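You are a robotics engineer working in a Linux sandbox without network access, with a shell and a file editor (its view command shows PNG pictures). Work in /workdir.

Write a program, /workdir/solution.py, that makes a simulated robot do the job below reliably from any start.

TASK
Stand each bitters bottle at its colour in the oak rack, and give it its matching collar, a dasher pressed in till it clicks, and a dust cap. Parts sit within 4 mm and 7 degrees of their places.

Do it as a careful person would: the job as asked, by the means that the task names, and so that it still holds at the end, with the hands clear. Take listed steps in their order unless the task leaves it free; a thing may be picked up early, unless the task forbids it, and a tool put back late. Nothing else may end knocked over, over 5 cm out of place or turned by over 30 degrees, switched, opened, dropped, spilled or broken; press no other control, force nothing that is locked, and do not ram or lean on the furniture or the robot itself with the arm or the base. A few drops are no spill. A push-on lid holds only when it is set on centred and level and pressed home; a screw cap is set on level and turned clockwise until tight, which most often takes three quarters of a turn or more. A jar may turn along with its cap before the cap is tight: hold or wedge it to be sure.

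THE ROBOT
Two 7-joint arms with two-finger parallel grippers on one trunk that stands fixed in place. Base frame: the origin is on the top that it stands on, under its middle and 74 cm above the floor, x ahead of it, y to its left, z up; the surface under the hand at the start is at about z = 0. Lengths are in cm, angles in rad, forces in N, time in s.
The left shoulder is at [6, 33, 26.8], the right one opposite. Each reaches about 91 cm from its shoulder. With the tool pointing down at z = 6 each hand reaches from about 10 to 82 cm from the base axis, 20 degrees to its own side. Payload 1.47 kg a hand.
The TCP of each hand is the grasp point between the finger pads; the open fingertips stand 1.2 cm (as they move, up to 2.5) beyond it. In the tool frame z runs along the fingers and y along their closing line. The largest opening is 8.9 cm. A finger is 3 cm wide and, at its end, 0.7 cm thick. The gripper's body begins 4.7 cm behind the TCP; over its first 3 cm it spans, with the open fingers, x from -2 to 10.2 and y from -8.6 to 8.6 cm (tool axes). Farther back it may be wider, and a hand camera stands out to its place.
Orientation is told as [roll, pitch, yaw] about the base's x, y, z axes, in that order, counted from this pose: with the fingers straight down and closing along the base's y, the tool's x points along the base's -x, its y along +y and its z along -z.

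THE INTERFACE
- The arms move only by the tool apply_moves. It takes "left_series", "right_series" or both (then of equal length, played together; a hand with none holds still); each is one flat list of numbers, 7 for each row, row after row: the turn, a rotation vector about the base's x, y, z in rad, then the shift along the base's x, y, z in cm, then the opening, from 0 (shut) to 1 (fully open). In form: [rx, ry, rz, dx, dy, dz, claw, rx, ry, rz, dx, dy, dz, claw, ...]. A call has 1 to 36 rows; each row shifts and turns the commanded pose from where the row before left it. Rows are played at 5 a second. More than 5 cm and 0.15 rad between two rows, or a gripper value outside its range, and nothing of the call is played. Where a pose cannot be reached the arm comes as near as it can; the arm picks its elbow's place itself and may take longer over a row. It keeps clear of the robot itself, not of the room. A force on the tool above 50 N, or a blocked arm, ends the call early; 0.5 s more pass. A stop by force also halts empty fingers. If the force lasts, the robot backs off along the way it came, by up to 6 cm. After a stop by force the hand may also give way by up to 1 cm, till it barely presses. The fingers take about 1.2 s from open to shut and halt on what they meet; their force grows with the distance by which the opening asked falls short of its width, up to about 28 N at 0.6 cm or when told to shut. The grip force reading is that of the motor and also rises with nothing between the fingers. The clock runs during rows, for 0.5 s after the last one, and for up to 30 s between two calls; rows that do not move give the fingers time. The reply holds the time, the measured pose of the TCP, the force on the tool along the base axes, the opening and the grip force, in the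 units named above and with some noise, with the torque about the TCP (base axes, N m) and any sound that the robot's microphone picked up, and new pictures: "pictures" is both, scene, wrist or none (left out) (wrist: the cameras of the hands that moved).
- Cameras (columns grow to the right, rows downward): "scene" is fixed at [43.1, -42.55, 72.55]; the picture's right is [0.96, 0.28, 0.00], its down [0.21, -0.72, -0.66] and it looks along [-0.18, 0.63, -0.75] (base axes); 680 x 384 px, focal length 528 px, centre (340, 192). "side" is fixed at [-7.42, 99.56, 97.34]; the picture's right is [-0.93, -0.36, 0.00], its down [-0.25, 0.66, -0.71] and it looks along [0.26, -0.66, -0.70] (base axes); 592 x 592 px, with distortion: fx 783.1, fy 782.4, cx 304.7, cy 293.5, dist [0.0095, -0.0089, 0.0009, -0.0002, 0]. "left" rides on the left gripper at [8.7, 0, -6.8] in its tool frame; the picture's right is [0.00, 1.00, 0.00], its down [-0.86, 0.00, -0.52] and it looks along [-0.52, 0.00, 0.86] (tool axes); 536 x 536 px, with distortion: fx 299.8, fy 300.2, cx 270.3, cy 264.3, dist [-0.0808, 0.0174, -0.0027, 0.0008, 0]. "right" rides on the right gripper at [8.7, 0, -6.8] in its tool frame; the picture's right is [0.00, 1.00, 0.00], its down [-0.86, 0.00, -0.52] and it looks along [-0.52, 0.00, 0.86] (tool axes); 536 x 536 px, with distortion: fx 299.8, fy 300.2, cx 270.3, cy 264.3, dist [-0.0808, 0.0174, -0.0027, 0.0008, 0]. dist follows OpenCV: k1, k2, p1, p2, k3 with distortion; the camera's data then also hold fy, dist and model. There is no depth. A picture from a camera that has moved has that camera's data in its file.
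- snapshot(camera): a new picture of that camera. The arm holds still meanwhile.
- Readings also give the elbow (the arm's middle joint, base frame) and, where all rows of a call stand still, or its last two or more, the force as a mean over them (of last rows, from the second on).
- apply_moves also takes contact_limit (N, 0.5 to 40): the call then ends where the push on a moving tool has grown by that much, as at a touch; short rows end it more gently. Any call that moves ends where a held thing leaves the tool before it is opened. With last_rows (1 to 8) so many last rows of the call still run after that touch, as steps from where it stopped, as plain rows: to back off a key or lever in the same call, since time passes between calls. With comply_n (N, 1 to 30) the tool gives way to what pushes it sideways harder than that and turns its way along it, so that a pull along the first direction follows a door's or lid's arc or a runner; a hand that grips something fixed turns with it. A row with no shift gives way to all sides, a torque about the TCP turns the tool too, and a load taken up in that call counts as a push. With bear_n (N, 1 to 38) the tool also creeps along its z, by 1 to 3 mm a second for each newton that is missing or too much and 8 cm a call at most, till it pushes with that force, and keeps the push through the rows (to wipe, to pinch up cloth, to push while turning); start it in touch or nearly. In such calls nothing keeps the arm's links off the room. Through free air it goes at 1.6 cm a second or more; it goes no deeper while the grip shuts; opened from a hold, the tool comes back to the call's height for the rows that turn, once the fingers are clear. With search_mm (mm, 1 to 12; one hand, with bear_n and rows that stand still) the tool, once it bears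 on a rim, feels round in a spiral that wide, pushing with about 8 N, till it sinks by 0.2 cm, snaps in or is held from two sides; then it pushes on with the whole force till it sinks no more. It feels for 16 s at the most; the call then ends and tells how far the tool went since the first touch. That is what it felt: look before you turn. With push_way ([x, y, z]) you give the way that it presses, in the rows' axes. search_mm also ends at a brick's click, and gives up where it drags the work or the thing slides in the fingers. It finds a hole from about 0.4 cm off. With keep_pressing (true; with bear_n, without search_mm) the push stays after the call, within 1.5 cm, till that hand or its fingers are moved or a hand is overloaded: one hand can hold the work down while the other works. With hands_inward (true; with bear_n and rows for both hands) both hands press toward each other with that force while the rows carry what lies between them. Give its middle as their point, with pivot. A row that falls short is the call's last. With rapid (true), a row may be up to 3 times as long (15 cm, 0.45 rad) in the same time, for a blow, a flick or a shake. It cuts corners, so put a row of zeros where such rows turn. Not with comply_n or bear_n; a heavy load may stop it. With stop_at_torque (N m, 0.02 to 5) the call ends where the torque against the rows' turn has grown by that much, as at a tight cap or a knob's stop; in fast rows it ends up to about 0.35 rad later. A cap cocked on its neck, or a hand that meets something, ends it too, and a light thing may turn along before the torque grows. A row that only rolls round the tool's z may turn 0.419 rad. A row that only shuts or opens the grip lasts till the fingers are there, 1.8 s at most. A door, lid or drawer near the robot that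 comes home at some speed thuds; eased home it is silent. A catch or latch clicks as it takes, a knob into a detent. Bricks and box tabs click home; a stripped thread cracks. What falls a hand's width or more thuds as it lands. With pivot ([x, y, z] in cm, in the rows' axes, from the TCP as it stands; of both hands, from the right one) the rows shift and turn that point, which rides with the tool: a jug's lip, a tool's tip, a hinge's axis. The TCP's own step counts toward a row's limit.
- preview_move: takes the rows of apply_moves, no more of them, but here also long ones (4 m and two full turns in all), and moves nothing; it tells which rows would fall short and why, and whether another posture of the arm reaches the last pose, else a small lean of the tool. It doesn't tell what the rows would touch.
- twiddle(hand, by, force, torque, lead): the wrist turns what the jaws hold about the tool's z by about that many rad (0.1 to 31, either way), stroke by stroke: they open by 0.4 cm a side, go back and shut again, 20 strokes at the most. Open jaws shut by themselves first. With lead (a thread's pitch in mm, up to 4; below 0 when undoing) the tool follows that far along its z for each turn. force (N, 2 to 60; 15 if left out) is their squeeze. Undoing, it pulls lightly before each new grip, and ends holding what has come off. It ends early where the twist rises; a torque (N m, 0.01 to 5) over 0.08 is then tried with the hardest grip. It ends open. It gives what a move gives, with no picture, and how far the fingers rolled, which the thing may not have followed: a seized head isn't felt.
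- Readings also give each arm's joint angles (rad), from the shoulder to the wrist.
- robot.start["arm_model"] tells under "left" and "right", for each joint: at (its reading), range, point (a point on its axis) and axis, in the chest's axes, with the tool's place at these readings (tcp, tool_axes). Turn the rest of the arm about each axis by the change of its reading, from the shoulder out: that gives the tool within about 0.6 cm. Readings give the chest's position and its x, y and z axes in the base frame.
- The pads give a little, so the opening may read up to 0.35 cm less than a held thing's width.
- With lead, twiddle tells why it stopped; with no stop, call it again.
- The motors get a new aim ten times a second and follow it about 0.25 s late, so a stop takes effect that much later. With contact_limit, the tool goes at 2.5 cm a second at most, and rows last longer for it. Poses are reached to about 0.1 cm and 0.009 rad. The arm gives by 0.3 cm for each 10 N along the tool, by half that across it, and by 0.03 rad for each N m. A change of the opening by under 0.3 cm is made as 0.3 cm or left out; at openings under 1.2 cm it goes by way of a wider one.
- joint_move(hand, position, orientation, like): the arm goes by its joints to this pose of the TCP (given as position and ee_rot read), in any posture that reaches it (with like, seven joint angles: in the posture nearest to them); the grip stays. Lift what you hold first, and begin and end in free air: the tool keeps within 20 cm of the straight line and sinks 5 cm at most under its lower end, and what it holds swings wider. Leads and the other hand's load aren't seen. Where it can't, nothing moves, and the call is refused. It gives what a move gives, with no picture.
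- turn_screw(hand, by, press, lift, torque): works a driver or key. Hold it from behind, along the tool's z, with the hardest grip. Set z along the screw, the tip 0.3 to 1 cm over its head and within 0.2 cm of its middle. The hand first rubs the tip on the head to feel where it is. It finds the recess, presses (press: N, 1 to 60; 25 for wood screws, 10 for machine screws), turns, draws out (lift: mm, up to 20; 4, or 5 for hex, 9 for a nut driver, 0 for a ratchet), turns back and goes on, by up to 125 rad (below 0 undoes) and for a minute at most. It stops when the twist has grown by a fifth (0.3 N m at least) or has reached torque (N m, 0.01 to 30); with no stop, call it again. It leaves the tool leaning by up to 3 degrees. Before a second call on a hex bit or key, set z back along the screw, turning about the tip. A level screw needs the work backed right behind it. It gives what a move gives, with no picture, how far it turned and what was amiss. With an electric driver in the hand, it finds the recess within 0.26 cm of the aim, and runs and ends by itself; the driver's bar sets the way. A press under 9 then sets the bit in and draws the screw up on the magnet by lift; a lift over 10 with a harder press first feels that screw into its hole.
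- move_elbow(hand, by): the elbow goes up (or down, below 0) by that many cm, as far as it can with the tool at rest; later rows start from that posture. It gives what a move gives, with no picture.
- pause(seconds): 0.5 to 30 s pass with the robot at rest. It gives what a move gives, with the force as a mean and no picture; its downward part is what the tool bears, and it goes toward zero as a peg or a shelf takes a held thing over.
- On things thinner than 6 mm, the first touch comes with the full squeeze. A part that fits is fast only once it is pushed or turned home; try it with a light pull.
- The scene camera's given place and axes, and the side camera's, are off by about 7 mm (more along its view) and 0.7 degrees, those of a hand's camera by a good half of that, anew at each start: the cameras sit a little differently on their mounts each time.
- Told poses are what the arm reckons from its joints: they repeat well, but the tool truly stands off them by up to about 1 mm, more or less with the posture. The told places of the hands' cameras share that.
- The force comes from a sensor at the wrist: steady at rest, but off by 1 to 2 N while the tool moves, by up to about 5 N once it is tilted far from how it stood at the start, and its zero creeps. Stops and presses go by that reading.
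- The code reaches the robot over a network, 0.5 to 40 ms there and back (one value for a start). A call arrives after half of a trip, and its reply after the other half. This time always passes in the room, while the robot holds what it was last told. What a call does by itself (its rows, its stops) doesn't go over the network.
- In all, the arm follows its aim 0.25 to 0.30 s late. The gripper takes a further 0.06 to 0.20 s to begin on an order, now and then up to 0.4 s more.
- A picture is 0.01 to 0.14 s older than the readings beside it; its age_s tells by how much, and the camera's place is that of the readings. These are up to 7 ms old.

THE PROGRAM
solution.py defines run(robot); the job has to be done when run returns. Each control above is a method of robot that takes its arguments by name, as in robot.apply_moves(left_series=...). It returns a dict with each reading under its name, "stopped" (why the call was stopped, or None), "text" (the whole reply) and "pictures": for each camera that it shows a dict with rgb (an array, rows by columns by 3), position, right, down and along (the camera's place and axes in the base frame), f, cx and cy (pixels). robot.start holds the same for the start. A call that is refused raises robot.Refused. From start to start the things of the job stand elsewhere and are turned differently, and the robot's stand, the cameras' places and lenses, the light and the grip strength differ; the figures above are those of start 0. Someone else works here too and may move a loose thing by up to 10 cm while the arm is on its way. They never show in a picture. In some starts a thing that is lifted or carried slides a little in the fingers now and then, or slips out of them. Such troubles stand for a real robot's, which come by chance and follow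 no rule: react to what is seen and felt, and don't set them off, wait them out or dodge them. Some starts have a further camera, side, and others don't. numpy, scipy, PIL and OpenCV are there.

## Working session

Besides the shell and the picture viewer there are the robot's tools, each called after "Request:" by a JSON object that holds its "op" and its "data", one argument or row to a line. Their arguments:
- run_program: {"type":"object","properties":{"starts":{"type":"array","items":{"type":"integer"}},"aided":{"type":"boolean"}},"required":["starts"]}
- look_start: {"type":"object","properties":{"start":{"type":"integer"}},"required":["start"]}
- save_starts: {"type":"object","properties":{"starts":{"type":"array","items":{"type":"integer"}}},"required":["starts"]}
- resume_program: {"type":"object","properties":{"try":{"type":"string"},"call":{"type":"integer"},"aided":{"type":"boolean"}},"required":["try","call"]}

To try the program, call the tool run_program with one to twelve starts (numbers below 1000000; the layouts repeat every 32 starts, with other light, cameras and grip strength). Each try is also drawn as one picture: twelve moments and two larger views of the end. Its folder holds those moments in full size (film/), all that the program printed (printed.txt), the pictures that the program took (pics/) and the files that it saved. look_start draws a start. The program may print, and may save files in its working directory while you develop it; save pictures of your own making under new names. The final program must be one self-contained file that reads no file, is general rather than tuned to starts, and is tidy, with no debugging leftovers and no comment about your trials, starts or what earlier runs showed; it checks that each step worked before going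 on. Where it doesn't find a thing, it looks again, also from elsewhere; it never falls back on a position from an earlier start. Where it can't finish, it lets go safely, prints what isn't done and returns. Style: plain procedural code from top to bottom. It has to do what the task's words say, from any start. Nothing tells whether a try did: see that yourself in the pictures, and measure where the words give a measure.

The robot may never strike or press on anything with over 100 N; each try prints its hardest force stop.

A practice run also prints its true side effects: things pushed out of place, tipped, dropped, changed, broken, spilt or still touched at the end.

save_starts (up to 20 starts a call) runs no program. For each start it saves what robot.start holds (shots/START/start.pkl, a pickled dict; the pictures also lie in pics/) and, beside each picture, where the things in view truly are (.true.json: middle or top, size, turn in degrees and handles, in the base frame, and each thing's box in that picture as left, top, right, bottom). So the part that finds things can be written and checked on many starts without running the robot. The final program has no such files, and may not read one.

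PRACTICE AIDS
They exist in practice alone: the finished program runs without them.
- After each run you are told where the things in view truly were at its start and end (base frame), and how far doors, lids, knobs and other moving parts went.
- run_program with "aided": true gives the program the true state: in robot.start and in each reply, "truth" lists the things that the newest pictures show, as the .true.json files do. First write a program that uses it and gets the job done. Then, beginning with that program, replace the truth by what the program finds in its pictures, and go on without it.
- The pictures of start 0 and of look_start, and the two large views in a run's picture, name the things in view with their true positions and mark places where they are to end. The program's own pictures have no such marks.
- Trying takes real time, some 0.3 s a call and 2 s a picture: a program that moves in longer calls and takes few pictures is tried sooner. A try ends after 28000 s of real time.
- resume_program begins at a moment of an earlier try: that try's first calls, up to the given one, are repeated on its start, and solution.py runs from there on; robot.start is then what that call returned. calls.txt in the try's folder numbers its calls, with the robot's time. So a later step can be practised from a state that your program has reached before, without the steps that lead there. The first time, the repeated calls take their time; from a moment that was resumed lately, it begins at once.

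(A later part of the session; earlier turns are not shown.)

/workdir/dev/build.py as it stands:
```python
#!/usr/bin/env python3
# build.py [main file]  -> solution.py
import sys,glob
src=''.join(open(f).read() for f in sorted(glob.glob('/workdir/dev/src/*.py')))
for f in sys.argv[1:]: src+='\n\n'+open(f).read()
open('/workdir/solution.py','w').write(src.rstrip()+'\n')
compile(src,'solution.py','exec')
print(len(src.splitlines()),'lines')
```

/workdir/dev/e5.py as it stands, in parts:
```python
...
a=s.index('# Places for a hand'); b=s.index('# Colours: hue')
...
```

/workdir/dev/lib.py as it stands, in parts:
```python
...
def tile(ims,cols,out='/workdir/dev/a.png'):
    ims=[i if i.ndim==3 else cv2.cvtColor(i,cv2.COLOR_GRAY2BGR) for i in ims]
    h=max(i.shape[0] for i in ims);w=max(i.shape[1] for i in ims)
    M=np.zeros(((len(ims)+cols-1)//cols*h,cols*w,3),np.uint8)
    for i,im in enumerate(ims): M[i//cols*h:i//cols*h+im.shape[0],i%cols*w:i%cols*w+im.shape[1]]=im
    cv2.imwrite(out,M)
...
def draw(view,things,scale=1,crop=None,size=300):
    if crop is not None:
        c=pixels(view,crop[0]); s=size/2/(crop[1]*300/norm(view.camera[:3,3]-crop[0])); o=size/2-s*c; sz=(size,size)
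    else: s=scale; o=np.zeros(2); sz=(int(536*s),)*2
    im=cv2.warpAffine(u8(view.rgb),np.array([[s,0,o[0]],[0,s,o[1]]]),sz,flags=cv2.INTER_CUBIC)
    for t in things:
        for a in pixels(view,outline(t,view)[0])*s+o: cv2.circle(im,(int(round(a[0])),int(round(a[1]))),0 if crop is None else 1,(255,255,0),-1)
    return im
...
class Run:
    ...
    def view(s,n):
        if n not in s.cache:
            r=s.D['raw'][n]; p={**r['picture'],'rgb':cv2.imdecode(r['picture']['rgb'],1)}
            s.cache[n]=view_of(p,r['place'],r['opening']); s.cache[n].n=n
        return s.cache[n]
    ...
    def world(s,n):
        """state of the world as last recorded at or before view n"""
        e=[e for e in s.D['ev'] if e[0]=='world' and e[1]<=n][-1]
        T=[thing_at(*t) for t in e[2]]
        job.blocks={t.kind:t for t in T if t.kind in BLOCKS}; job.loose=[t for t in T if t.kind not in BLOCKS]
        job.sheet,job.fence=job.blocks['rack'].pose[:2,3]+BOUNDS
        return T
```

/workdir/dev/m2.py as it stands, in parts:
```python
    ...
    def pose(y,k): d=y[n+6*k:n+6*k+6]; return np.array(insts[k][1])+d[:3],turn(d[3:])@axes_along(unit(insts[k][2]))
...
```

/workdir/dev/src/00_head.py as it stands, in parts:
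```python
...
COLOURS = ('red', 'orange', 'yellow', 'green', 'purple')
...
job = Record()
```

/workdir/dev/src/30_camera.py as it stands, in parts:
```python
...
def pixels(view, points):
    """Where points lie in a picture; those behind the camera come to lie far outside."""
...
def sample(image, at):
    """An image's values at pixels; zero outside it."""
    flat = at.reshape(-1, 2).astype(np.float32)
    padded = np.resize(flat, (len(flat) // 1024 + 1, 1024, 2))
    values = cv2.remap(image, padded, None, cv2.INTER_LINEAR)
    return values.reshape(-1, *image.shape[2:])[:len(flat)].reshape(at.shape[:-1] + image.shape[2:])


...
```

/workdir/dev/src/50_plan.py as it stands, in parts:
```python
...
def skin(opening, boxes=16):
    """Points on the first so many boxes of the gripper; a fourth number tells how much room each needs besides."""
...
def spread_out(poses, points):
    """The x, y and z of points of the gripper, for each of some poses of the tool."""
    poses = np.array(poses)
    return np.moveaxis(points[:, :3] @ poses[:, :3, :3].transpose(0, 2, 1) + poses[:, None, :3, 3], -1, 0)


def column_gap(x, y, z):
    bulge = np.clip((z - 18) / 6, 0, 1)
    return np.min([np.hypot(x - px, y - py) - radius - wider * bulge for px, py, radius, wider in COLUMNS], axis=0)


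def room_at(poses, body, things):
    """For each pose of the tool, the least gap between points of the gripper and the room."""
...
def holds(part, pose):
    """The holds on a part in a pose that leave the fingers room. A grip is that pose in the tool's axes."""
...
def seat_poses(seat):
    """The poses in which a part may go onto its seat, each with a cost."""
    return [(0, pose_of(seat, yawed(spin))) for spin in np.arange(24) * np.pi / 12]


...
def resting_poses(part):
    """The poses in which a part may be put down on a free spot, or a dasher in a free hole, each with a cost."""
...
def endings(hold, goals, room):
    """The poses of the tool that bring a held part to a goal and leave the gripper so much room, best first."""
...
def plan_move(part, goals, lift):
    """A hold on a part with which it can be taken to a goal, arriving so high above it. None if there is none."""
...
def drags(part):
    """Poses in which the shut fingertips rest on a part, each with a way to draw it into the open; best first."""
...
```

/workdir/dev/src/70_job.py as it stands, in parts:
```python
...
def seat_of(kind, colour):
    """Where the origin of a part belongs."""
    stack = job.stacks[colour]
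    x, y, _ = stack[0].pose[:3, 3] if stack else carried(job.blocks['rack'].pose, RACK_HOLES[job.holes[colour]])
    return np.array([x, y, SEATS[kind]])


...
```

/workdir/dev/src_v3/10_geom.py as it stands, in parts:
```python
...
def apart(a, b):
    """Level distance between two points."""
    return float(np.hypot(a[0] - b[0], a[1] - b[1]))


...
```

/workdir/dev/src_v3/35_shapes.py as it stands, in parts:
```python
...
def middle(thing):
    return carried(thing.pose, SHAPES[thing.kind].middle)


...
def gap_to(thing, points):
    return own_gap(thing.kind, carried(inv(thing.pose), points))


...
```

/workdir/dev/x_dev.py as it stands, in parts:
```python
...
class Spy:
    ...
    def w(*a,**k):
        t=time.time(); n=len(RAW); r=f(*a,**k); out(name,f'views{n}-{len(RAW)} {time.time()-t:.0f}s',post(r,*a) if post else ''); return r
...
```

```bash
cd /workdir/dev; cat > t26.py <<'E'
exec(open('/workdir/dev/lib.py').read())
for run in ('016_start60','016_start48'):
    R=Run(run); T=R.world(12); job.loose=[t for t in job.loose if t.kind in('cap','cup')]
    job.holes={c:i for i,c in enumerate(COLOURS)}
    def in_reach(ways):
        global W; W=ways; return True
    for p in sorted([t for t in job.loose if t.kind=='cap'],key=lambda t:apart(middle(t),(6,33)))[:4]:
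        for goal,lift in ((seat_poses(seat_of('cap','yellow')),5.7),(resting_poses(p),2)):
            t=time.time(); h=plan_move(p,goal,lift)
            print(run,middle(p).round(1),p.pose[:3,2].round(2),round(time.time()-t,1),h and (round(h.cost,2),h.tool[:3,2].round(2),h.tool[:3,0].round(2),h.grip[:3,3].round(2),h.opening,column_gap(*spread_out([h.tool],skin(3.,14))).min().round(2),h.up.round(1)))
            if h: print('    ',[w(1)[:3,3].round(0).tolist() for w in W])
        t=time.time(); d=drags(p); print('  drags',len(d),round(time.time()-t,1),[(a[:3,2].round(2),a[:3,0].round(2),w.round(1)) for a,w in d[:2]])
E
time python3 t26.py
```

```text
016_start60 [15.1 30.4  1.1] [0. 0. 1.] 1.1 (np.float64(1.31), array([-0.48,  0.13, -0.87]), array([ 0.84, -0.23, -0.5 ]), array([ 0.7 , -0.  ,  3.32]), 3.0999999999999996, np.float64(2.6), array([ 5.3, -1.5, 11. ]))
     [[31.0, 16.0, 30.0], [22.0, 29.0, 14.0], [18.0, 30.0, 7.0], [16.0, 30.0, 3.0], [21.0, 29.0, 14.0], [48.0, 24.0, 21.0], [48.0, 24.0, 14.0]]
016_start60 [15.1 30.4  1.1] [0. 0. 1.] 1.1 (np.float64(1.31), array([-0.48,  0.13, -0.87]), array([ 0.84, -0.23, -0.5 ]), array([ 0.7 , -0.  ,  3.32]), 3.0999999999999996, np.float64(2.6), array([ 5.3, -1.5, 11. ]))
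     [[31.0, 16.0, 30.0], [22.0, 29.0, 14.0], [18.0, 30.0, 7.0], [16.0, 30.0, 3.0], [21.0, 29.0, 14.0], [31.0, 9.0, 14.0], [31.0, 9.0, 1.0]]
  drags 258 0.5 [(array([-0.69, -0.19, -0.7 ]), array([-0.26,  0.97,  0.  ]), array([ 1.5, -2.6,  0. ])), (array([-0.51,  0.51, -0.7 ]), array([0.71, 0.71, 0.  ]), array([2.6, 1.5, 0. ]))]
016_start60 [17.7 40.6  0.8] [-0.48 -0.88  0.  ] 0.9 None
016_start60 [17.7 40.6  0.8] [-0.48 -0.88  0.  ] 0.9 (np.float64(3.5), array([-0.24, -0.44, -0.86]), array([ 0.41,  0.76, -0.5 ]), array([ 2.26, -0.  ,  1.41]), 2.3, np.float64(5.1), array([ 2.8,  1.8, 11. ]))
     [[31.0, 16.0, 30.0], [20.0, 43.0, 14.0], [19.0, 42.0, 7.0], [18.0, 41.0, 3.0], [20.0, 42.0, 14.0], [30.0, 9.0, 14.0], [30.0, 9.0, 1.0]]
  drags 6 0.8 [(array([-0.34,  0.34, -0.88]), array([0.71, 0.71, 0.  ]), array([-1.5, -2.6,  0. ])), (array([-0.34,  0.34, -0.88]), array([0.71, 0.71, 0.  ]), array([-2.6, -1.5,  0. ]))]
016_start60 [18.8 24.5  1.1] [0. 0. 1.] 1.9 (np.float64(1.11), array([-0.5 ,  0.  , -0.87]), array([ 0.87, -0.  , -0.5 ]), array([ 1.4 , -0.  ,  3.02]), 3.0999999999999996, np.float64(6.72), array([ 1.4, -0.9, 11. ]))
     [[31.0, 16.0, 30.0], [21.0, 25.0, 14.0], [21.0, 25.0, 7.0], [19.0, 25.0, 3.0], [20.0, 24.0, 14.0], [47.0, 24.0, 22.0], [47.0, 24.0, 14.0]]
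016_start60 [18.8 24.5  1.1] [0. 0. 1.] 1.9 (np.float64(1.11), array([-0.5 ,  0.  , -0.87]), array([ 0.87, -0.  , -0.5 ]), array([ 1.4 , -0.  ,  3.02]), 3.0999999999999996, np.float64(6.72), array([ 1.4, -0.9, 11. ]))
     [[31.0, 16.0, 30.0], [21.0, 25.0, 14.0], [21.0, 25.0, 7.0], [19.0, 25.0, 3.0], [20.0, 24.0, 14.0], [30.0, 10.0, 14.0], [30.0, 10.0, 1.0]]
  drags 24 0.7 [(array([ 0.12,  0.46, -0.88]), array([ 0.97, -0.26,  0.  ]), array([-3.,  0.,  0.])), (array([ 0.12,  0.46, -0.88]), array([ 0.97, -0.26,  0.  ]), array([-2.6,  1.5,  0. ]))]
016_start60 [18.5 42.5  0.8] [-0.95  0.32  0.01] 1.2 None
016_start60 [18.5 42.5  0.8] [-0.95  0.32  0.01] 1.1 None
  drags 58 0.7 [(array([-0.  , -0.48, -0.88]), array([ 1., -0.,  0.]), array([-2.6,  1.5,  0. ])), (array([-0.  , -0.48, -0.88]), array([ 1., -0.,  0.]), array([-1.5,  2.6,  0. ]))]
016_start48 [15.4 27.4  0.8] [-0.99  0.17  0.02] 0.6 None
016_start48 [15.4 27.4  0.8] [-0.99  0.17  0.02] 0.6 None
  drags 1 0.6 [(array([-0.34, -0.34, -0.88]), array([ 0.71, -0.71,  0.  ]), array([0., 3., 0.]))]
016_start48 [16.4 25.2  0.8] [ 1.   -0.04 -0.  ] 0.8 None
016_start48 [16.4 25.2  0.8] [ 1.   -0.04 -0.  ] 0.8 None
  drags 1 0.7 [(array([ 0.62,  0.36, -0.7 ]), array([ 0.5 , -0.87,  0.  ]), array([-2.6, -1.5,  0. ]))]
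016_start48 [18.8 40.4  1.1] [ 0. -0.  1.] 1.4 (np.float64(1.06), array([-0.45,  0.21, -0.87]), array([ 0.79, -0.36, -0.5 ]), array([ 1.4 , -0.  ,  3.02]), 3.0999999999999996, np.float64(6.01), array([ 2.9,  1.6, 11. ]))
     [[31.0, 16.0, 30.0], [22.0, 40.0, 14.0], [21.0, 39.0, 7.0], [19.0, 40.0, 3.0], [22.0, 42.0, 14.0], [46.0, 15.0, 22.0], [46.0, 15.0, 14.0]]
016_start48 [18.8 40.4  1.1] [ 0. -0.  1.] 1.4 (np.float64(1.06), array([-0.45,  0.21, -0.87]), array([ 0.79, -0.36, -0.5 ]), array([ 1.4 , -0.  ,  3.02]), 3.0999999999999996, np.float64(6.01), array([ 2.9,  1.6, 11. ]))
     [[31.0, 16.0, 30.0], [22.0, 40.0, 14.0], [21.0, 39.0, 7.0], [19.0, 40.0, 3.0], [22.0, 42.0, 14.0], [32.0, -1.0, 14.0], [32.0, -1.0, 1.0]]
  drags 296 0.6 [(array([-0.42, -0.24, -0.88]), array([-0.5 ,  0.87,  0.  ]), array([-1.5,  2.6,  0. ])), (array([-0.42, -0.24, -0.88]), array([ 0.5 , -0.87,  0.  ]), array([-1.5,  2.6,  0. ]))]
016_start48 [17.4 19.3  2.9] [0. 0. 1.] 1.6 (np.float64(0.32), array([-0.15,  0.21, -0.97]), array([ 0.56, -0.79, -0.26]), array([ 0.36, -0.  ,  3.16]), 3.0999999999999996, np.float64(8.95), array([0. , 0. , 9.2]))
     [[31.0, 16.0, 30.0], [18.0, 18.0, 14.0], [18.0, 18.0, 9.0], [18.0, 19.0, 5.0], [18.0, 19.0, 14.0], [46.0, 15.0, 21.0], [46.0, 15.0, 14.0]]
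016_start48 [17.4 19.3  2.9] [0. 0. 1.] 1.6 (np.float64(0.32), array([-0.15,  0.21, -0.97]), array([ 0.56, -0.79, -0.26]), array([ 0.36, -0.  ,  3.16]), 3.0999999999999996, np.float64(8.95), array([0. , 0. , 9.2]))
     [[31.0, 16.0, 30.0], [18.0, 18.0, 14.0], [18.0, 18.0, 9.0], [18.0, 19.0, 5.0], [18.0, 19.0, 14.0], [32.0, -2.0, 14.0], [32.0, -2.0, 1.0]]
  drags 515 0.6 [(array([-0.24,  0.42, -0.88]), array([0.87, 0.5 , 0.  ]), array([-2.6, -1.5,  0. ])), (array([-0.24,  0.42, -0.88]), array([-0.87, -0.5 ,  0.  ]), array([-2.6, -1.5,  0. ]))]
real	0m25.606s
user	0m24.209s
sys	0m1.541s
```

```bash
cd /workdir/dev; cat > t27.py <<'E'
exec(open('/workdir/dev/lib.py').read())
R=Run('016_start48'); T=R.world(12); job.loose=[t for t in job.loose if t.kind in('cap','cup')]
job.holes={c:i for i,c in enumerate(COLOURS)}
b=job.blocks['board']; print(b.pose[:3,3],b.pose[:3,0]); print([middle(t).round(1) for t in job.loose])
for p in sorted([t for t in job.loose if t.kind=='cap'],key=lambda t:apart(middle(t),(6,33)))[:2]:
    print(middle(p),p.pose[:3,2],'board gap',gap_to(b,middle(p)))
    H=holds(p,p.pose); print(len(H))
    for h in sorted(H,key=lambda h:h.cost)[:5]: print(h.cost,h.size,h.tool[:3,2],h.tool[:3,0],h.grip[:3,3],len(endings(h,resting_poses(p),.1)))
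    keep=job.loose; job.loose=[p]
    H=holds(p,p.pose); print('alone',len(H))
    for h in sorted(H,key=lambda h:h.cost)[:8]: print(round(h.cost,2),h.size,h.tool[:3,2],h.tool[:3,0],h.grip[:3,3],len(endings(h,resting_poses(p),.1)),room_at([h.tool],skin(h.opening,4),[t for t in keep if t is not p]))
    job.loose=keep
im=[draw(R.view(n),[],crop=(np.array([16,26,1.]),7),size=400) for n in range(10) if sample(R.view(n).clear,pixels(R.view(n),np.array([[16,26,1.]])))[0]>.5]
tile(im[:6],3)
E
time python3 t27.py
```

```text
[24.923 23.03  -0.005] [0.167 0.986 0.   ]
[array([23.8,  3.5,  1.1]), array([17.4, 19.3,  2.9]), array([18.8, 40.4,  1.1]), array([16.4, 25.2,  0.8]), array([15.4, 27.4,  0.8]), array([ 42.1, -18.1,   4.7])]
[15.384 27.376  0.829] [-0.985  0.171  0.022] board gap 2.381154398770315
0
alone 36
2.98 1.7 [-0.511  0.089 -0.855] [ 0.842 -0.146 -0.519] [1.912 0.    1.59 ] 20 [-0.192]
3.07 1.7 [-0.511  0.089 -0.855] [ 0.842 -0.146 -0.519] [1.912 0.    1.76 ] 20 [-0.208]
3.17 1.7 [-0.511  0.089 -0.855] [ 0.842 -0.146 -0.519] [1.562 0.    1.76 ] 20 [-0.223]
3.35 1.7 [-0.511  0.089 -0.855] [ 0.842 -0.146 -0.519] [2.262 0.    1.41 ] 20 [-0.196]
3.48 1.7 [-0.511  0.089 -0.855] [ 0.842 -0.146 -0.519] [1.912 0.    1.59 ] 20 [-0.216]
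3.54 1.7 [-0.712  0.123 -0.691] [ 0.681 -0.118 -0.722] [1.69 0.   1.47] 14 [-0.188]
3.57 1.7 [-0.511  0.089 -0.855] [ 0.842 -0.146 -0.519] [1.912 0.    1.76 ] 20 [-0.212]
3.57 1.7 [-0.511  0.089 -0.855] [ 0.842 -0.146 -0.519] [2.262 0.    1.59 ] 20 [-0.18]
[16.353 25.197  0.839] [ 0.999 -0.038 -0.002] board gap 1.062086521606437
0
alone 14
5.37 1.7 [-0.26   0.01  -0.966] [-0.965  0.037  0.26 ] [-0.048 -0.     2.172] 7 [-0.211]
5.43 1.7 [-0.26   0.01  -0.966] [-0.965  0.037  0.26 ] [-0.048 -0.     2.652] 21 [-0.199]
5.44 1.7 [-0.26   0.01  -0.966] [-0.965  0.037  0.26 ] [-0.048 -0.     2.472] 21 [-0.216]
5.78 1.7 [-0.26   0.01  -0.966] [-0.965  0.037  0.26 ] [-0.048 -0.     2.652] 21 [-0.215]
5.85 1.7 [-0.26   0.01  -0.966] [-0.965  0.037  0.26 ] [-0.048 -0.     2.472] 21 [-0.218]
5.87 1.7 [-0.26   0.01  -0.966] [-0.965  0.037  0.26 ] [-0.048 -0.     2.172] 7 [-0.189]
5.97 1.7 [-0.26   0.01  -0.966] [ 0.965 -0.037 -0.26 ] [0.048 0.    2.172] 6 [-0.211]
6.23 1.7 [-0.26   0.01  -0.966] [ 0.965 -0.037 -0.26 ] [0.048 0.    2.652] 17 [-0.199]
real	0m4.564s
user	0m4.170s
sys	0m0.560s
```

View /workdir/dev/a.png

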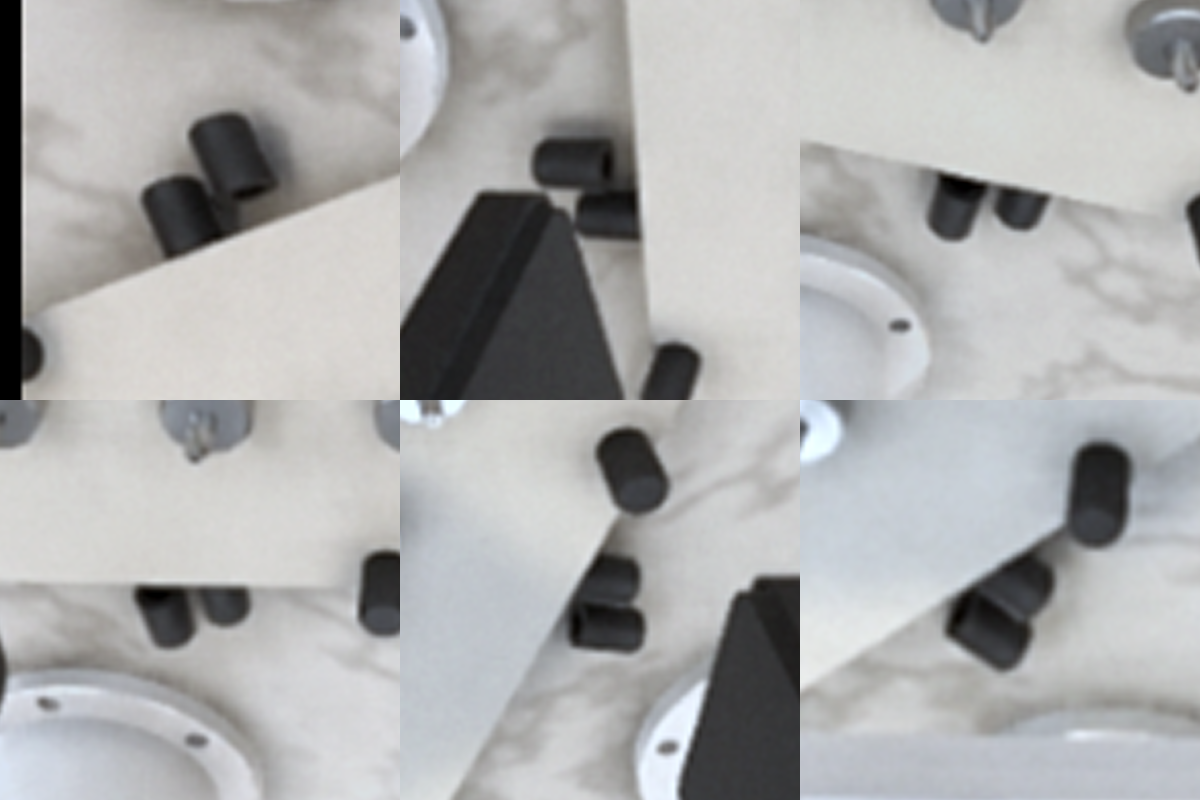

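```bash
cd /workdir/dev; python3 build.py x_dev.py
```

```text
1566 lines
```

Request:
{"op": "run_program", "data": {
  "starts": [48,60,11,4,9,12],
  "aided": true
}}

```text
start 48: the program ran to its end; ended at 1294 s after 747 calls; force stops 0; side effects: none; picture: runs/017_start48/film.png
truly, at the start (base frame, cm): oak bitters rack middle [45.1, 14.9, 1.7], turned -86.0 degrees; red bitters bottle middle [29.3, -3.6, 5.2], turned -108.0 degrees; red collar middle [29.3, 16.3, 2.5], turned -100.0 degrees; black dust cap middle [18.8, 40.4, 1.1], turned 69.0 degrees; orange bitters bottle middle [45.5, -7.9, 5.2], turned -67.0 degrees; orange collar middle [37.4, 38.0, 0.7], turned 101.0 degrees; black dust cap middle [15.3, 27.4, 0.8], turned -93.0 degrees; yellow bitters bottle middle [16.5, -2.3, 5.2], turned 41.0 degrees; yellow collar middle [28.3, 10.3, 2.5], turned -100.0 degrees; black dust cap middle [16.2, 25.2, 0.8], turned -94.0 degrees; green bitters bottle middle [32.1, -10.4, 5.2], turned -118.0 degrees; green collar middle [30.3, 22.2, 2.5], turned -100.0 degrees; black dust cap middle [17.4, 19.4, 2.9], turned 54.0 degrees; purple bitters bottle middle [35.8, 1.2, 5.2], turned -86.0 degrees; purple collar middle [30.8, 27.1, 2.5], turned -102.0 degrees; black dust cap middle [23.8, 3.6, 1.1], turned 145.0 degrees
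truly, at the end (base frame, cm): oak bitters rack middle [45.2, 14.9, 1.7], turned -86.0 degrees; red bitters bottle middle [45.2, 28.2, 6.4], turned -61.0 degrees; red collar middle [45.2, 28.2, 9.9], turned -59.0 degrees; black dust cap middle [46.1, 15.0, 13.7], turned 83.0 degrees; orange bitters bottle middle [45.6, 21.6, 6.4], turned -36.0 degrees; orange collar middle [45.6, 21.6, 9.9], turned 71.0 degrees; black dust cap middle [45.6, 21.6, 13.7], turned 76.0 degrees; yellow bitters bottle middle [46.1, 15.0, 6.4], turned 85.0 degrees; yellow collar middle [46.2, 14.9, 9.9], turned -70.0 degrees; black dust cap middle [45.2, 28.2, 13.7], turned 30.0 degrees; green bitters bottle middle [46.5, 8.3, 6.4], turned -87.0 degrees; green collar middle [46.5, 8.4, 9.9], turned -98.0 degrees; black dust cap middle [46.6, 8.3, 13.7], turned 69.0 degrees; purple bitters bottle middle [47.0, 1.8, 6.4], turned -69.0 degrees; purple collar middle [47.0, 1.7, 9.9], turned -131.0 degrees; black dust cap middle [46.9, 1.7, 13.7], turned 161.0 degrees
All five bottles are complete.

start 60: the program ran to its end; ended at 2075 s after 1095 calls; force stops 0; side effects: none; picture: runs/017_start60/film.png
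truly, at the start (base frame, cm): oak bitters rack middle [46.1, 24.2, 1.7], turned -89.0 degrees; red bitters bottle middle [24.3, 6.0, 5.2], turned -23.0 degrees; red collar middle [35.5, 23.8, 2.5], turned -180.0 degrees; black dust cap middle [18.5, 42.5, 0.8], turned -108.0 degrees; orange bitters bottle middle [29.0, -0.6, 5.2], turned -166.0 degrees; orange collar middle [35.4, 49.6, 1.5], turned -28.0 degrees; black dust cap middle [17.7, 40.6, 0.8], turned 151.0 degrees; yellow bitters bottle middle [9.7, 8.6, 5.2], turned 180.0 degrees; yellow collar middle [33.5, 19.4, 2.5], turned 172.0 degrees; black dust cap middle [15.1, 30.4, 1.1], turned -139.0 degrees; green bitters bottle middle [16.3, 14.1, 5.2], turned 1.0 degrees; green collar middle [33.4, 33.8, 2.5], turned -90.0 degrees; black dust cap middle [18.7, 24.5, 1.1], turned 65.0 degrees; purple bitters bottle middle [35.8, 10.0, 5.2], turned -99.0 degrees; purple collar middle [33.4, 39.8, 2.5], turned -90.0 degrees; black dust cap middle [20.9, 19.6, 2.9], turned -113.0 degrees
truly, at the end (base frame, cm): oak bitters rack middle [46.1, 24.2, 1.7], turned -89.0 degrees; red bitters bottle middle [46.8, 37.4, 6.4], turned 40.0 degrees; red collar middle [46.8, 37.4, 9.9], turned -148.0 degrees; black dust cap middle [47.0, 30.7, 13.7], turned 17.0 degrees; orange bitters bottle middle [47.0, 30.8, 6.4], turned -105.0 degrees; orange collar middle [47.0, 30.9, 9.9], turned -78.0 degrees; black dust cap middle [46.9, 37.4, 13.7], turned -148.0 degrees; yellow bitters bottle middle [47.0, 24.2, 6.4], turned -120.0 degrees; yellow collar middle [47.0, 24.2, 9.9], turned -173.0 degrees; black dust cap middle [47.2, 11.1, 13.7], turned -154.0 degrees; green bitters bottle middle [47.1, 17.6, 6.4],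 turned 31.0 degrees; green collar middle [47.2, 17.6, 9.9], turned -105.0 degrees; black dust cap middle [47.1, 24.2, 13.7], turned 35.0 degrees; purple bitters bottle middle [47.2, 11.1, 6.4], turned -85.0 degrees; purple collar middle [47.3, 11.0, 9.9], turned -135.0 degrees; black dust cap middle [47.2, 17.5, 13.7], turned -83.0 degrees
All five bottles are complete.

start 11: the program ran to its end; ended at 1014 s after 582 calls; force stops 0; side effects: none; picture: runs/017_start11/film.png
truly, at the start (base frame, cm): oak bitters rack middle [45.4, 24.0, 1.7], turned -90.0 degrees; red bitters bottle middle [28.5, 11.7, 5.2], turned -101.0 degrees; red collar middle [34.5, 25.5, 2.5], turned -90.0 degrees; black dust cap middle [14.9, 44.7, 1.1], turned 26.0 degrees; orange bitters bottle middle [43.4, -1.1, 5.2], turned 82.0 degrees; orange collar middle [36.4, 48.2, 1.4], turned -17.0 degrees; black dust cap middle [17.6, 35.3, 1.1], turned 100.0 degrees; yellow bitters bottle middle [18.6, 11.9, 5.2], turned -117.0 degrees; yellow collar middle [38.2, 18.9, 1.4], turned 92.0 degrees; black dust cap middle [16.7, 31.6, 1.1], turned -17.0 degrees; green bitters bottle middle [13.6, 2.1, 5.2], turned 69.0 degrees; green collar middle [36.1, 30.3, 2.5], turned 108.0 degrees; black dust cap middle [13.5, 25.5, 1.1], turned 30.0 degrees; purple bitters bottle middle [36.3, 6.5, 5.2], turned -95.0 degrees; purple collar middle [34.5, 37.5, 2.5], turned -90.0 degrees; black dust cap middle [15.8, 21.0, 1.1], turned -145.0 degrees
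truly, at the end (base frame, cm): oak bitters rack middle [45.4, 23.9, 1.7], turned -90.0 degrees; red bitters bottle middle [46.5, 37.2, 6.4], turned -57.0 degrees; red collar middle [46.6, 37.2, 9.9], turned -75.0 degrees; black dust cap middle [46.5, 30.4, 13.7], turned -63.0 degrees; orange bitters bottle middle [46.5, 30.5, 6.4], turned 127.0 degrees; orange collar middle [46.5, 30.5, 9.9], turned 10.0 degrees; black dust cap middle [46.4, 17.3, 13.7], turned 54.0 degrees; yellow bitters bottle middle [46.4, 23.9, 6.4], turned -72.0 degrees; yellow collar middle [46.4, 23.8, 9.9], turned 18.0 degrees; black dust cap middle [46.3, 10.6, 13.7], turned -31.0 degrees; green bitters bottle middle [46.3, 17.3, 6.4], turned 130.0 degrees; green collar middle [46.4, 17.3, 9.9], turned 109.0 degrees; black dust cap middle [46.4, 23.9, 13.7], turned 45.0 degrees; purple bitters bottle middle [46.3, 10.7, 6.4], turned -80.0 degrees; purple collar middle [46.3, 10.6, 9.9], turned -136.0 degrees; black dust cap middle [46.5, 37.1, 13.7], turned -70.0 degrees
All five bottles are complete.

start 4: the program ran to its end; ended at 896 s after 529 calls; force stops 0; side effects: none; picture: runs/017_start4/film.png
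truly, at the start (base frame, cm): oak bitters rack middle [46.3, 25.0, 1.7], turned -90.0 degrees; red bitters bottle middle [29.7, 11.2, 5.2], turned 0.0 degrees; red collar middle [34.5, 25.5, 2.5], turned -90.0 degrees; black dust cap middle [16.7, 40.0, 1.1], turned 59.0 degrees; orange bitters bottle middle [34.3, -0.5, 5.2], turned 33.0 degrees; orange collar middle [37.8, 44.9, 1.5], turned 104.0 degrees; black dust cap middle [17.6, 35.1, 1.1], turned 109.0 degrees; yellow bitters bottle middle [20.2, 11.4, 5.2], turned -101.0 degrees; yellow collar middle [36.3, 20.7, 2.5], turned 116.0 degrees; black dust cap middle [24.3, 27.0, 2.9], turned -61.0 degrees; green bitters bottle middle [26.8, 2.1, 5.2], turned 115.0 degrees; green collar middle [34.5, 31.5, 2.5], turned -90.0 degrees; black dust cap middle [17.5, 23.6, 1.1], turned -22.0 degrees; purple bitters bottle middle [36.0, 8.0, 5.2], turned -87.0 degrees; purple collar middle [34.5, 37.5, 2.5], turned -90.0 degrees; black dust cap middle [25.5, 20.4, 2.9], turned 81.0 degrees
truly, at the end (base frame, cm): oak bitters rack middle [46.3, 25.0, 1.7], turned -90.0 degrees; red bitters bottle middle [47.2, 38.2, 6.4], turned 45.0 degrees; red collar middle [47.3, 38.1, 9.9], turned -75.0 degrees; black dust cap middle [47.4, 11.8, 13.7], turned -1.0 degrees; orange bitters bottle middle [47.2, 31.6, 6.4], turned 83.0 degrees; orange collar middle [47.2, 31.6, 9.9], turned 96.0 degrees; black dust cap middle [47.2, 31.6, 13.7], turned 77.0 degrees; yellow bitters bottle middle [47.3, 25.0, 6.4], turned -57.0 degrees; yellow collar middle [47.3, 25.0, 9.9], turned 132.0 degrees; black dust cap middle [47.3, 38.2, 13.7], turned -31.0 degrees; green bitters bottle middle [47.2, 18.4, 6.4], turned 160.0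 degrees; green collar middle [47.2, 18.4, 9.9], turned -105.0 degrees; black dust cap middle [47.2, 18.4, 13.7], turned -8.0 degrees; purple bitters bottle middle [47.3, 11.8, 6.4], turned -74.0 degrees; purple collar middle [47.4, 11.7, 9.9], turned -120.0 degrees; black dust cap middle [47.3, 25.0, 13.7], turned 96.0 degrees
All five bottles are complete.

start 9: the program ran to its end; ended at 954 s after 551 calls; force stops 0; side effects: none; picture: runs/017_start9/film.png
truly, at the start (base frame, cm): oak bitters rack middle [45.8, 11.7, 1.7], turned -88.0 degrees; red bitters bottle middle [32.2, -6.3, 5.2], turned -53.0 degrees; red collar middle [36.3, 14.8, 2.5], turned -163.0 degrees; black dust cap middle [19.7, 34.5, 1.1], turned -136.0 degrees; orange bitters bottle middle [42.0, -9.4, 5.2], turned -92.0 degrees; orange collar middle [34.5, 33.5, 2.5], turned -90.0 degrees; black dust cap middle [16.7, 30.9, 1.1], turned -156.0 degrees; yellow bitters bottle middle [24.2, -4.8, 5.2], turned -100.0 degrees; yellow collar middle [37.6, 5.8, 1.4], turned -130.0 degrees; black dust cap middle [19.6, 22.3, 1.1], turned -23.0 degrees; green bitters bottle middle [11.8, -3.1, 5.2], turned -93.0 degrees; green collar middle [37.7, 19.1, 1.5], turned -64.0 degrees; black dust cap middle [17.4, 13.0, 1.1], turned 108.0 degrees; purple bitters bottle middle [33.9, 1.2, 5.2], turned -91.0 degrees; purple collar middle [34.5, 27.5, 2.5], turned -90.0 degrees; black dust cap middle [14.6, 4.9, 1.1], turned 77.0 degrees
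truly, at the end (base frame, cm): oak bitters rack middle [45.8, 11.7, 1.7], turned -88.0 degrees; red bitters bottle middle [46.2, 24.9, 6.4], turned -8.0 degrees; red collar middle [46.3, 24.8, 9.9], turned -148.0 degrees; black dust cap middle [46.8, 5.1, 13.7], turned -165.0 degrees; orange bitters bottle middle [46.5, 18.3, 6.4], turned -62.0 degrees; orange collar middle [46.6, 18.3, 9.9], turned -105.0 degrees; black dust cap middle [46.5, 18.3, 13.7], turned -170.0 degrees; yellow bitters bottle middle [46.8, 11.7, 6.4], turned -69.0 degrees; yellow collar middle [46.8, 11.6, 9.9], turned 132.0 degrees; black dust cap middle [47.3, -1.5, 13.7], turned -53.0 degrees; green bitters bottle middle [46.9, 5.1, 6.4], turned -62.0 degrees; green collar middle [46.9, 5.0, 9.9], turned -21.0 degrees; black dust cap middle [46.7, 11.7, 13.7], turned 138.0 degrees; purple bitters bottle middle [47.2, -1.5, 6.4], turned -76.0 degrees; purple collar middle [47.3, -1.5, 9.9], turned -119.0 degrees; black dust cap middle [46.3, 24.9, 13.7], turned 136.0 degrees
All five bottles are complete.

start 12: the program ran to its end; ended at 1044 s after 598 calls; force stops 0; side effects: none; picture: runs/017_start12/film.png
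truly, at the start (base frame, cm): oak bitters rack middle [44.2, 15.6, 1.7], turned 91.0 degrees; red bitters bottle middle [25.0, 2.0, 5.2], turned 14.0 degrees; red collar middle [33.5, 20.9, 2.5], turned -100.0 degrees; black dust cap middle [20.5, 44.2, 1.1], turned -113.0 degrees; orange bitters bottle middle [33.9, -5.4, 5.2], turned -143.0 degrees; orange collar middle [38.8, 39.5, 1.4], turned -90.0 degrees; black dust cap middle [17.4, 34.6, 1.1], turned -155.0 degrees; yellow bitters bottle middle [9.1, 4.3, 5.2], turned 142.0 degrees; yellow collar middle [34.5, 14.5, 2.5], turned -90.0 degrees; black dust cap middle [16.6, 28.8, 1.1], turned 89.0 degrees; green bitters bottle middle [12.6, -11.3, 5.2], turned -76.0 degrees; green collar middle [34.5, 26.5, 2.5], turned -90.0 degrees; black dust cap middle [25.1, 20.8, 2.9], turned -3.0 degrees; purple bitters bottle middle [35.2, 3.7, 5.2], turned -119.0 degrees; purple collar middle [34.5, 32.5, 2.5], turned -90.0 degrees; black dust cap middle [16.4, 9.4, 1.1], turned -109.0 degrees
truly, at the end (base frame, cm): oak bitters rack middle [44.2, 15.6, 1.7], turned 91.0 degrees; red bitters bottle middle [43.5, 2.4, 6.4], turned 29.0 degrees; red collar middle [43.6, 2.4, 9.9], turned -116.0 degrees; black dust cap middle [43.6, 2.4, 13.7], turned 172.0 degrees; orange bitters bottle middle [43.4, 9.0, 6.4], turned -114.0 degrees; orange collar middle [43.4, 9.0, 9.9], turned -81.0 degrees; black dust cap middle [43.4, 9.1, 13.7], turned 160.0 degrees; yellow bitters bottle middle [43.3, 15.5, 6.4], turned -174.0 degrees; yellow collar middle [43.3, 15.5, 9.9], turned -75.0 degrees; black dust cap middle [43.3, 15.5, 13.7], turned 75.0 degrees; green bitters bottle middle [43.2, 22.2, 6.4], turned -17.0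 degrees; green collar middle [43.3, 22.2, 9.9], turned -92.0 degrees; black dust cap middle [43.2, 22.2, 13.7], turned 12.0 degrees; purple bitters bottle middle [43.2, 28.8, 6.4], turned -73.0 degrees; purple collar middle [43.3, 28.8, 9.9], turned -90.0 degrees; black dust cap middle [43.2, 28.9, 13.7], turned -49.0 degrees
All five bottles are complete.
```

```bash
cd /workdir/dev; cp -r src src_v4; python3 an.py '017_start*' | grep -v "survey v" | head -150
```

```text
===== 017_start11
[314|167] pick v28-29 9s False collar/green@[36.0,30.3,2.5]as0.76 w4.3
[337|179] look_for v29-33 18s collar/orange@[36.4,48.2,1.4]a[0.31,0.95,0.02]s0.56 collar/yellow@[38.1,18.9,1.4]a[1.0,0.04,-0.0]s0.59 dasher@[26.8,49.1,1.4]a[0.78,-0.31,0.54]s0.66
[337|179] try collar green #1 collar/green@[33.3,34.8,2.5]as0.76
[513|267] probe collar number=0 height=0.33 touched=True []
[1014|582] end 919 {'red': 4, 'orange': 4, 'yellow': 4, 'green': 4, 'purple': 4}

skipped 0 click N 13.9 elbow zmin 45.9 Fmax 24.1 views 87
===== 017_start12
[256|136] seat rack/oak@[44.1,15.6,1.7]as0.32 d=[0.04,0.05,-0.02] r=[0,0,0.0]
[446|236] probe collar number=0 height=0.32 touched=True []
[722|413] plan hold=None
[733|416] nudge z=[0,0,-1.0] x=[-0.5,-0.87,0.0] way=[-1.5,-2.6,0.0]
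[768|435] look_for v58-62 17s wanted {('cup', 'copper'): 1} dasher@[33.0,8.3,1.2]a[-1.0,0.09,-0.0]s0.53
[768|435] try dasher red #1 dasher@[33.0,8.3,1.2]a[-1.0,0.09,-0.0]s0.53
[1044|598] end 944 {'red': 4, 'orange': 4, 'yellow': 4, 'green': 4, 'purple': 4}

skipped 0 click N 17.3 elbow zmin 40.61 Fmax 28.7 views 86
===== 017_start4
[91|47] grip bottle/purple@[47.2,11.7,12.5]as0.57 d=[0.01,0.01,0.21] r=[0,0,-0.0]
[896|529] end 847 {'red': 4, 'orange': 4, 'yellow': 4, 'green': 4, 'purple': 4}

skipped 0 click N 11.2 elbow zmin 47.21 Fmax 28.2 views 76
===== 017_start48
[174|98] probe bottle number=1 height=-0.01 touched=True [-0.01]
[421|233]   ! ['stopped in row 8 (left hand): the held thing left the tool'] w 0.0
[426|235] pick v37-38 14s False collar/red@[29.4,16.2,2.5]as0.75 w4.3
[449|247] look_for v38-42 16s wanted {('cup', 'copper'): 2} cap@[18.8,40.4,1.1]as0.57 cap@[16.3,25.2,0.83]a[1.0,-0.08,-0.04]s0.65 cap@[15.3,27.3,0.81]a[-0.99,0.1,-0.01]s0.67
[449|247] try collar red #1 collar/red@[29.4,16.2,2.5]as0.75
[827|502] pick v69-70 5s False cap@[18.8,40.4,1.1]as0.74 w3.1
[848|514] look_for v70-74 13s wanted {('cup', 'copper'): 2} cap@[16.4,25.2,0.86]a[1.0,-0.07,0.02]s0.68 cap@[15.4,27.4,0.88]a[-1.0,0.04,-0.01]s0.72
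[848|514] try cap yellow #1 cap@[18.9,40.4,1.1]as0.79
[900|543] plan hold=None
[900|543] try cap orange #1 cap@[16.4,25.2,0.86]a[1.0,-0.07,0.02]s0.68
[925|553] way votes=0.00
[925|553] plan hold=False
[928|554] try cap orange #2 cap@[15.3,27.4,0.82]a[-1.0,0.04,-0.0]s0.68
[928|554] plan hold=None
[936|557] nudge z=[-0.34,-0.34,-0.88] x=[0.71,-0.71,0.0] way=[0,3.0,0.0]
[963|576] look_for v83-87 14s wanted {('cup', 'copper'): 2} cap@[16.2,25.2,0.82]a[0.99,-0.13,0.0]s0.60 cap@[15.2,27.8,0.81]a[-0.99,0.1,0.01]s0.77
[986|588] nudge z=[-0.12,0.46,-0.88] x=[0.97,0.26,0.0] way=[0,3.0,0.0]
[1060|630] put_down v98-98 9s [32.6,-0.53,1.8]
[1150|674] way votes=0.00
[1150|674] plan hold=False
[1178|690] put_down v109-109 10s [31.2,-0.45,0.83]
[1201|702] try cap red #1 cap@[31.9,-1.2,0.85]a[-0.71,0.7,0.01]s0.76
[1294|747] end 1098 {'red': 4, 'orange': 4, 'yellow': 4, 'green': 4, 'purple': 4}

skipped 8 click N 15.7 elbow zmin 43.2 Fmax 29.8 views 122
===== 017_start60
[875|507] way votes=0.00
[875|507] plan hold=False
[875|507] try cap orange #1 cap@[18.5,42.5,0.8]a[-0.95,0.3,0.01]s0.69
[908|520] plan hold=None
[917|523] nudge z=[0,-0.48,-0.88] x=[1.0,0,0.0] way=[-2.6,1.5,0.0]
[954|545] look_for v76-80 19s wanted {('cup', 'copper'): 1} cap@[17.7,40.6,0.8]a[-0.48,-0.88,-0.0]s0.69 cap@[18.5,42.5,0.81]a[-0.95,0.32,0.0]s0.66
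[954|545] try cap orange #2 cap@[18.5,42.5,0.81]a[-0.95,0.32,0.0]s0.66
[986|558] plan hold=None
[998|561] nudge z=[0,-0.48,-0.88] x=[-1.0,0,0.0] way=[-1.5,2.6,0.0]
[1032|580] look_for v83-87 17s wanted {('cup', 'copper'): 1} cap@[17.7,40.6,0.8]a[-0.47,-0.88,-0.0]s0.69 cap@[18.4,42.5,0.8]a[-0.95,0.32,-0.0]s0.67
[1557|830] way votes=0.00
[1557|830] plan hold=False
[1557|830] try cap red #1 cap@[18.8,41.5,0.8]a[-0.94,0.35,0.03]s0.63
[1592|844] try cap red #2 cap@[17.5,40.1,0.81]a[-0.46,-0.89,-0.0]s0.70
[1610|855] pick v139-140 8s False cap@[17.8,40.6,0.83]a[-0.48,-0.87,-0.04]s0.70 w3.1
[1690|893] put_down v148-148 12s [29.2,11.0,0.8]
[1868|989] sits cap@[46.9,30.7,13.6]as0.03 d=[-0.04,-0.05,-0.08] r=[0,0,0.0]
[1881|997] pick v174-175 3s False cap@[18.3,40.7,0.82]a[-0.9,0.43,-0.0]s0.71 w3.1
[1902|1009] look_for v175-179 14s cap@[18.3,40.7,0.84]a[-0.9,0.44,0.01]s0.75
[1959|1035] put_down v183-183 15s [29.4,10.8,1.9]
[1981|1047] look_for v183-187 16s cap@[29.8,11.2,0.8]a[0.67,-0.74,-0.02]s0.73
[2075|1095] end 1655 {'red': 4, 'orange': 4, 'yellow': 4, 'green': 4, 'purple': 4}

skipped 42 click N 19.5 elbow zmin 26.3 Fmax 24.8 views 196
===== 017_start9
[424|215] probe collar number=0 height=0.36 touched=True []
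[954|551] end 863 {'red': 4, 'orange': 4, 'yellow': 4, 'green': 4, 'purple': 4}

skipped 0 click N 22.1 elbow zmin 40.19 Fmax 29.5 views 79
```

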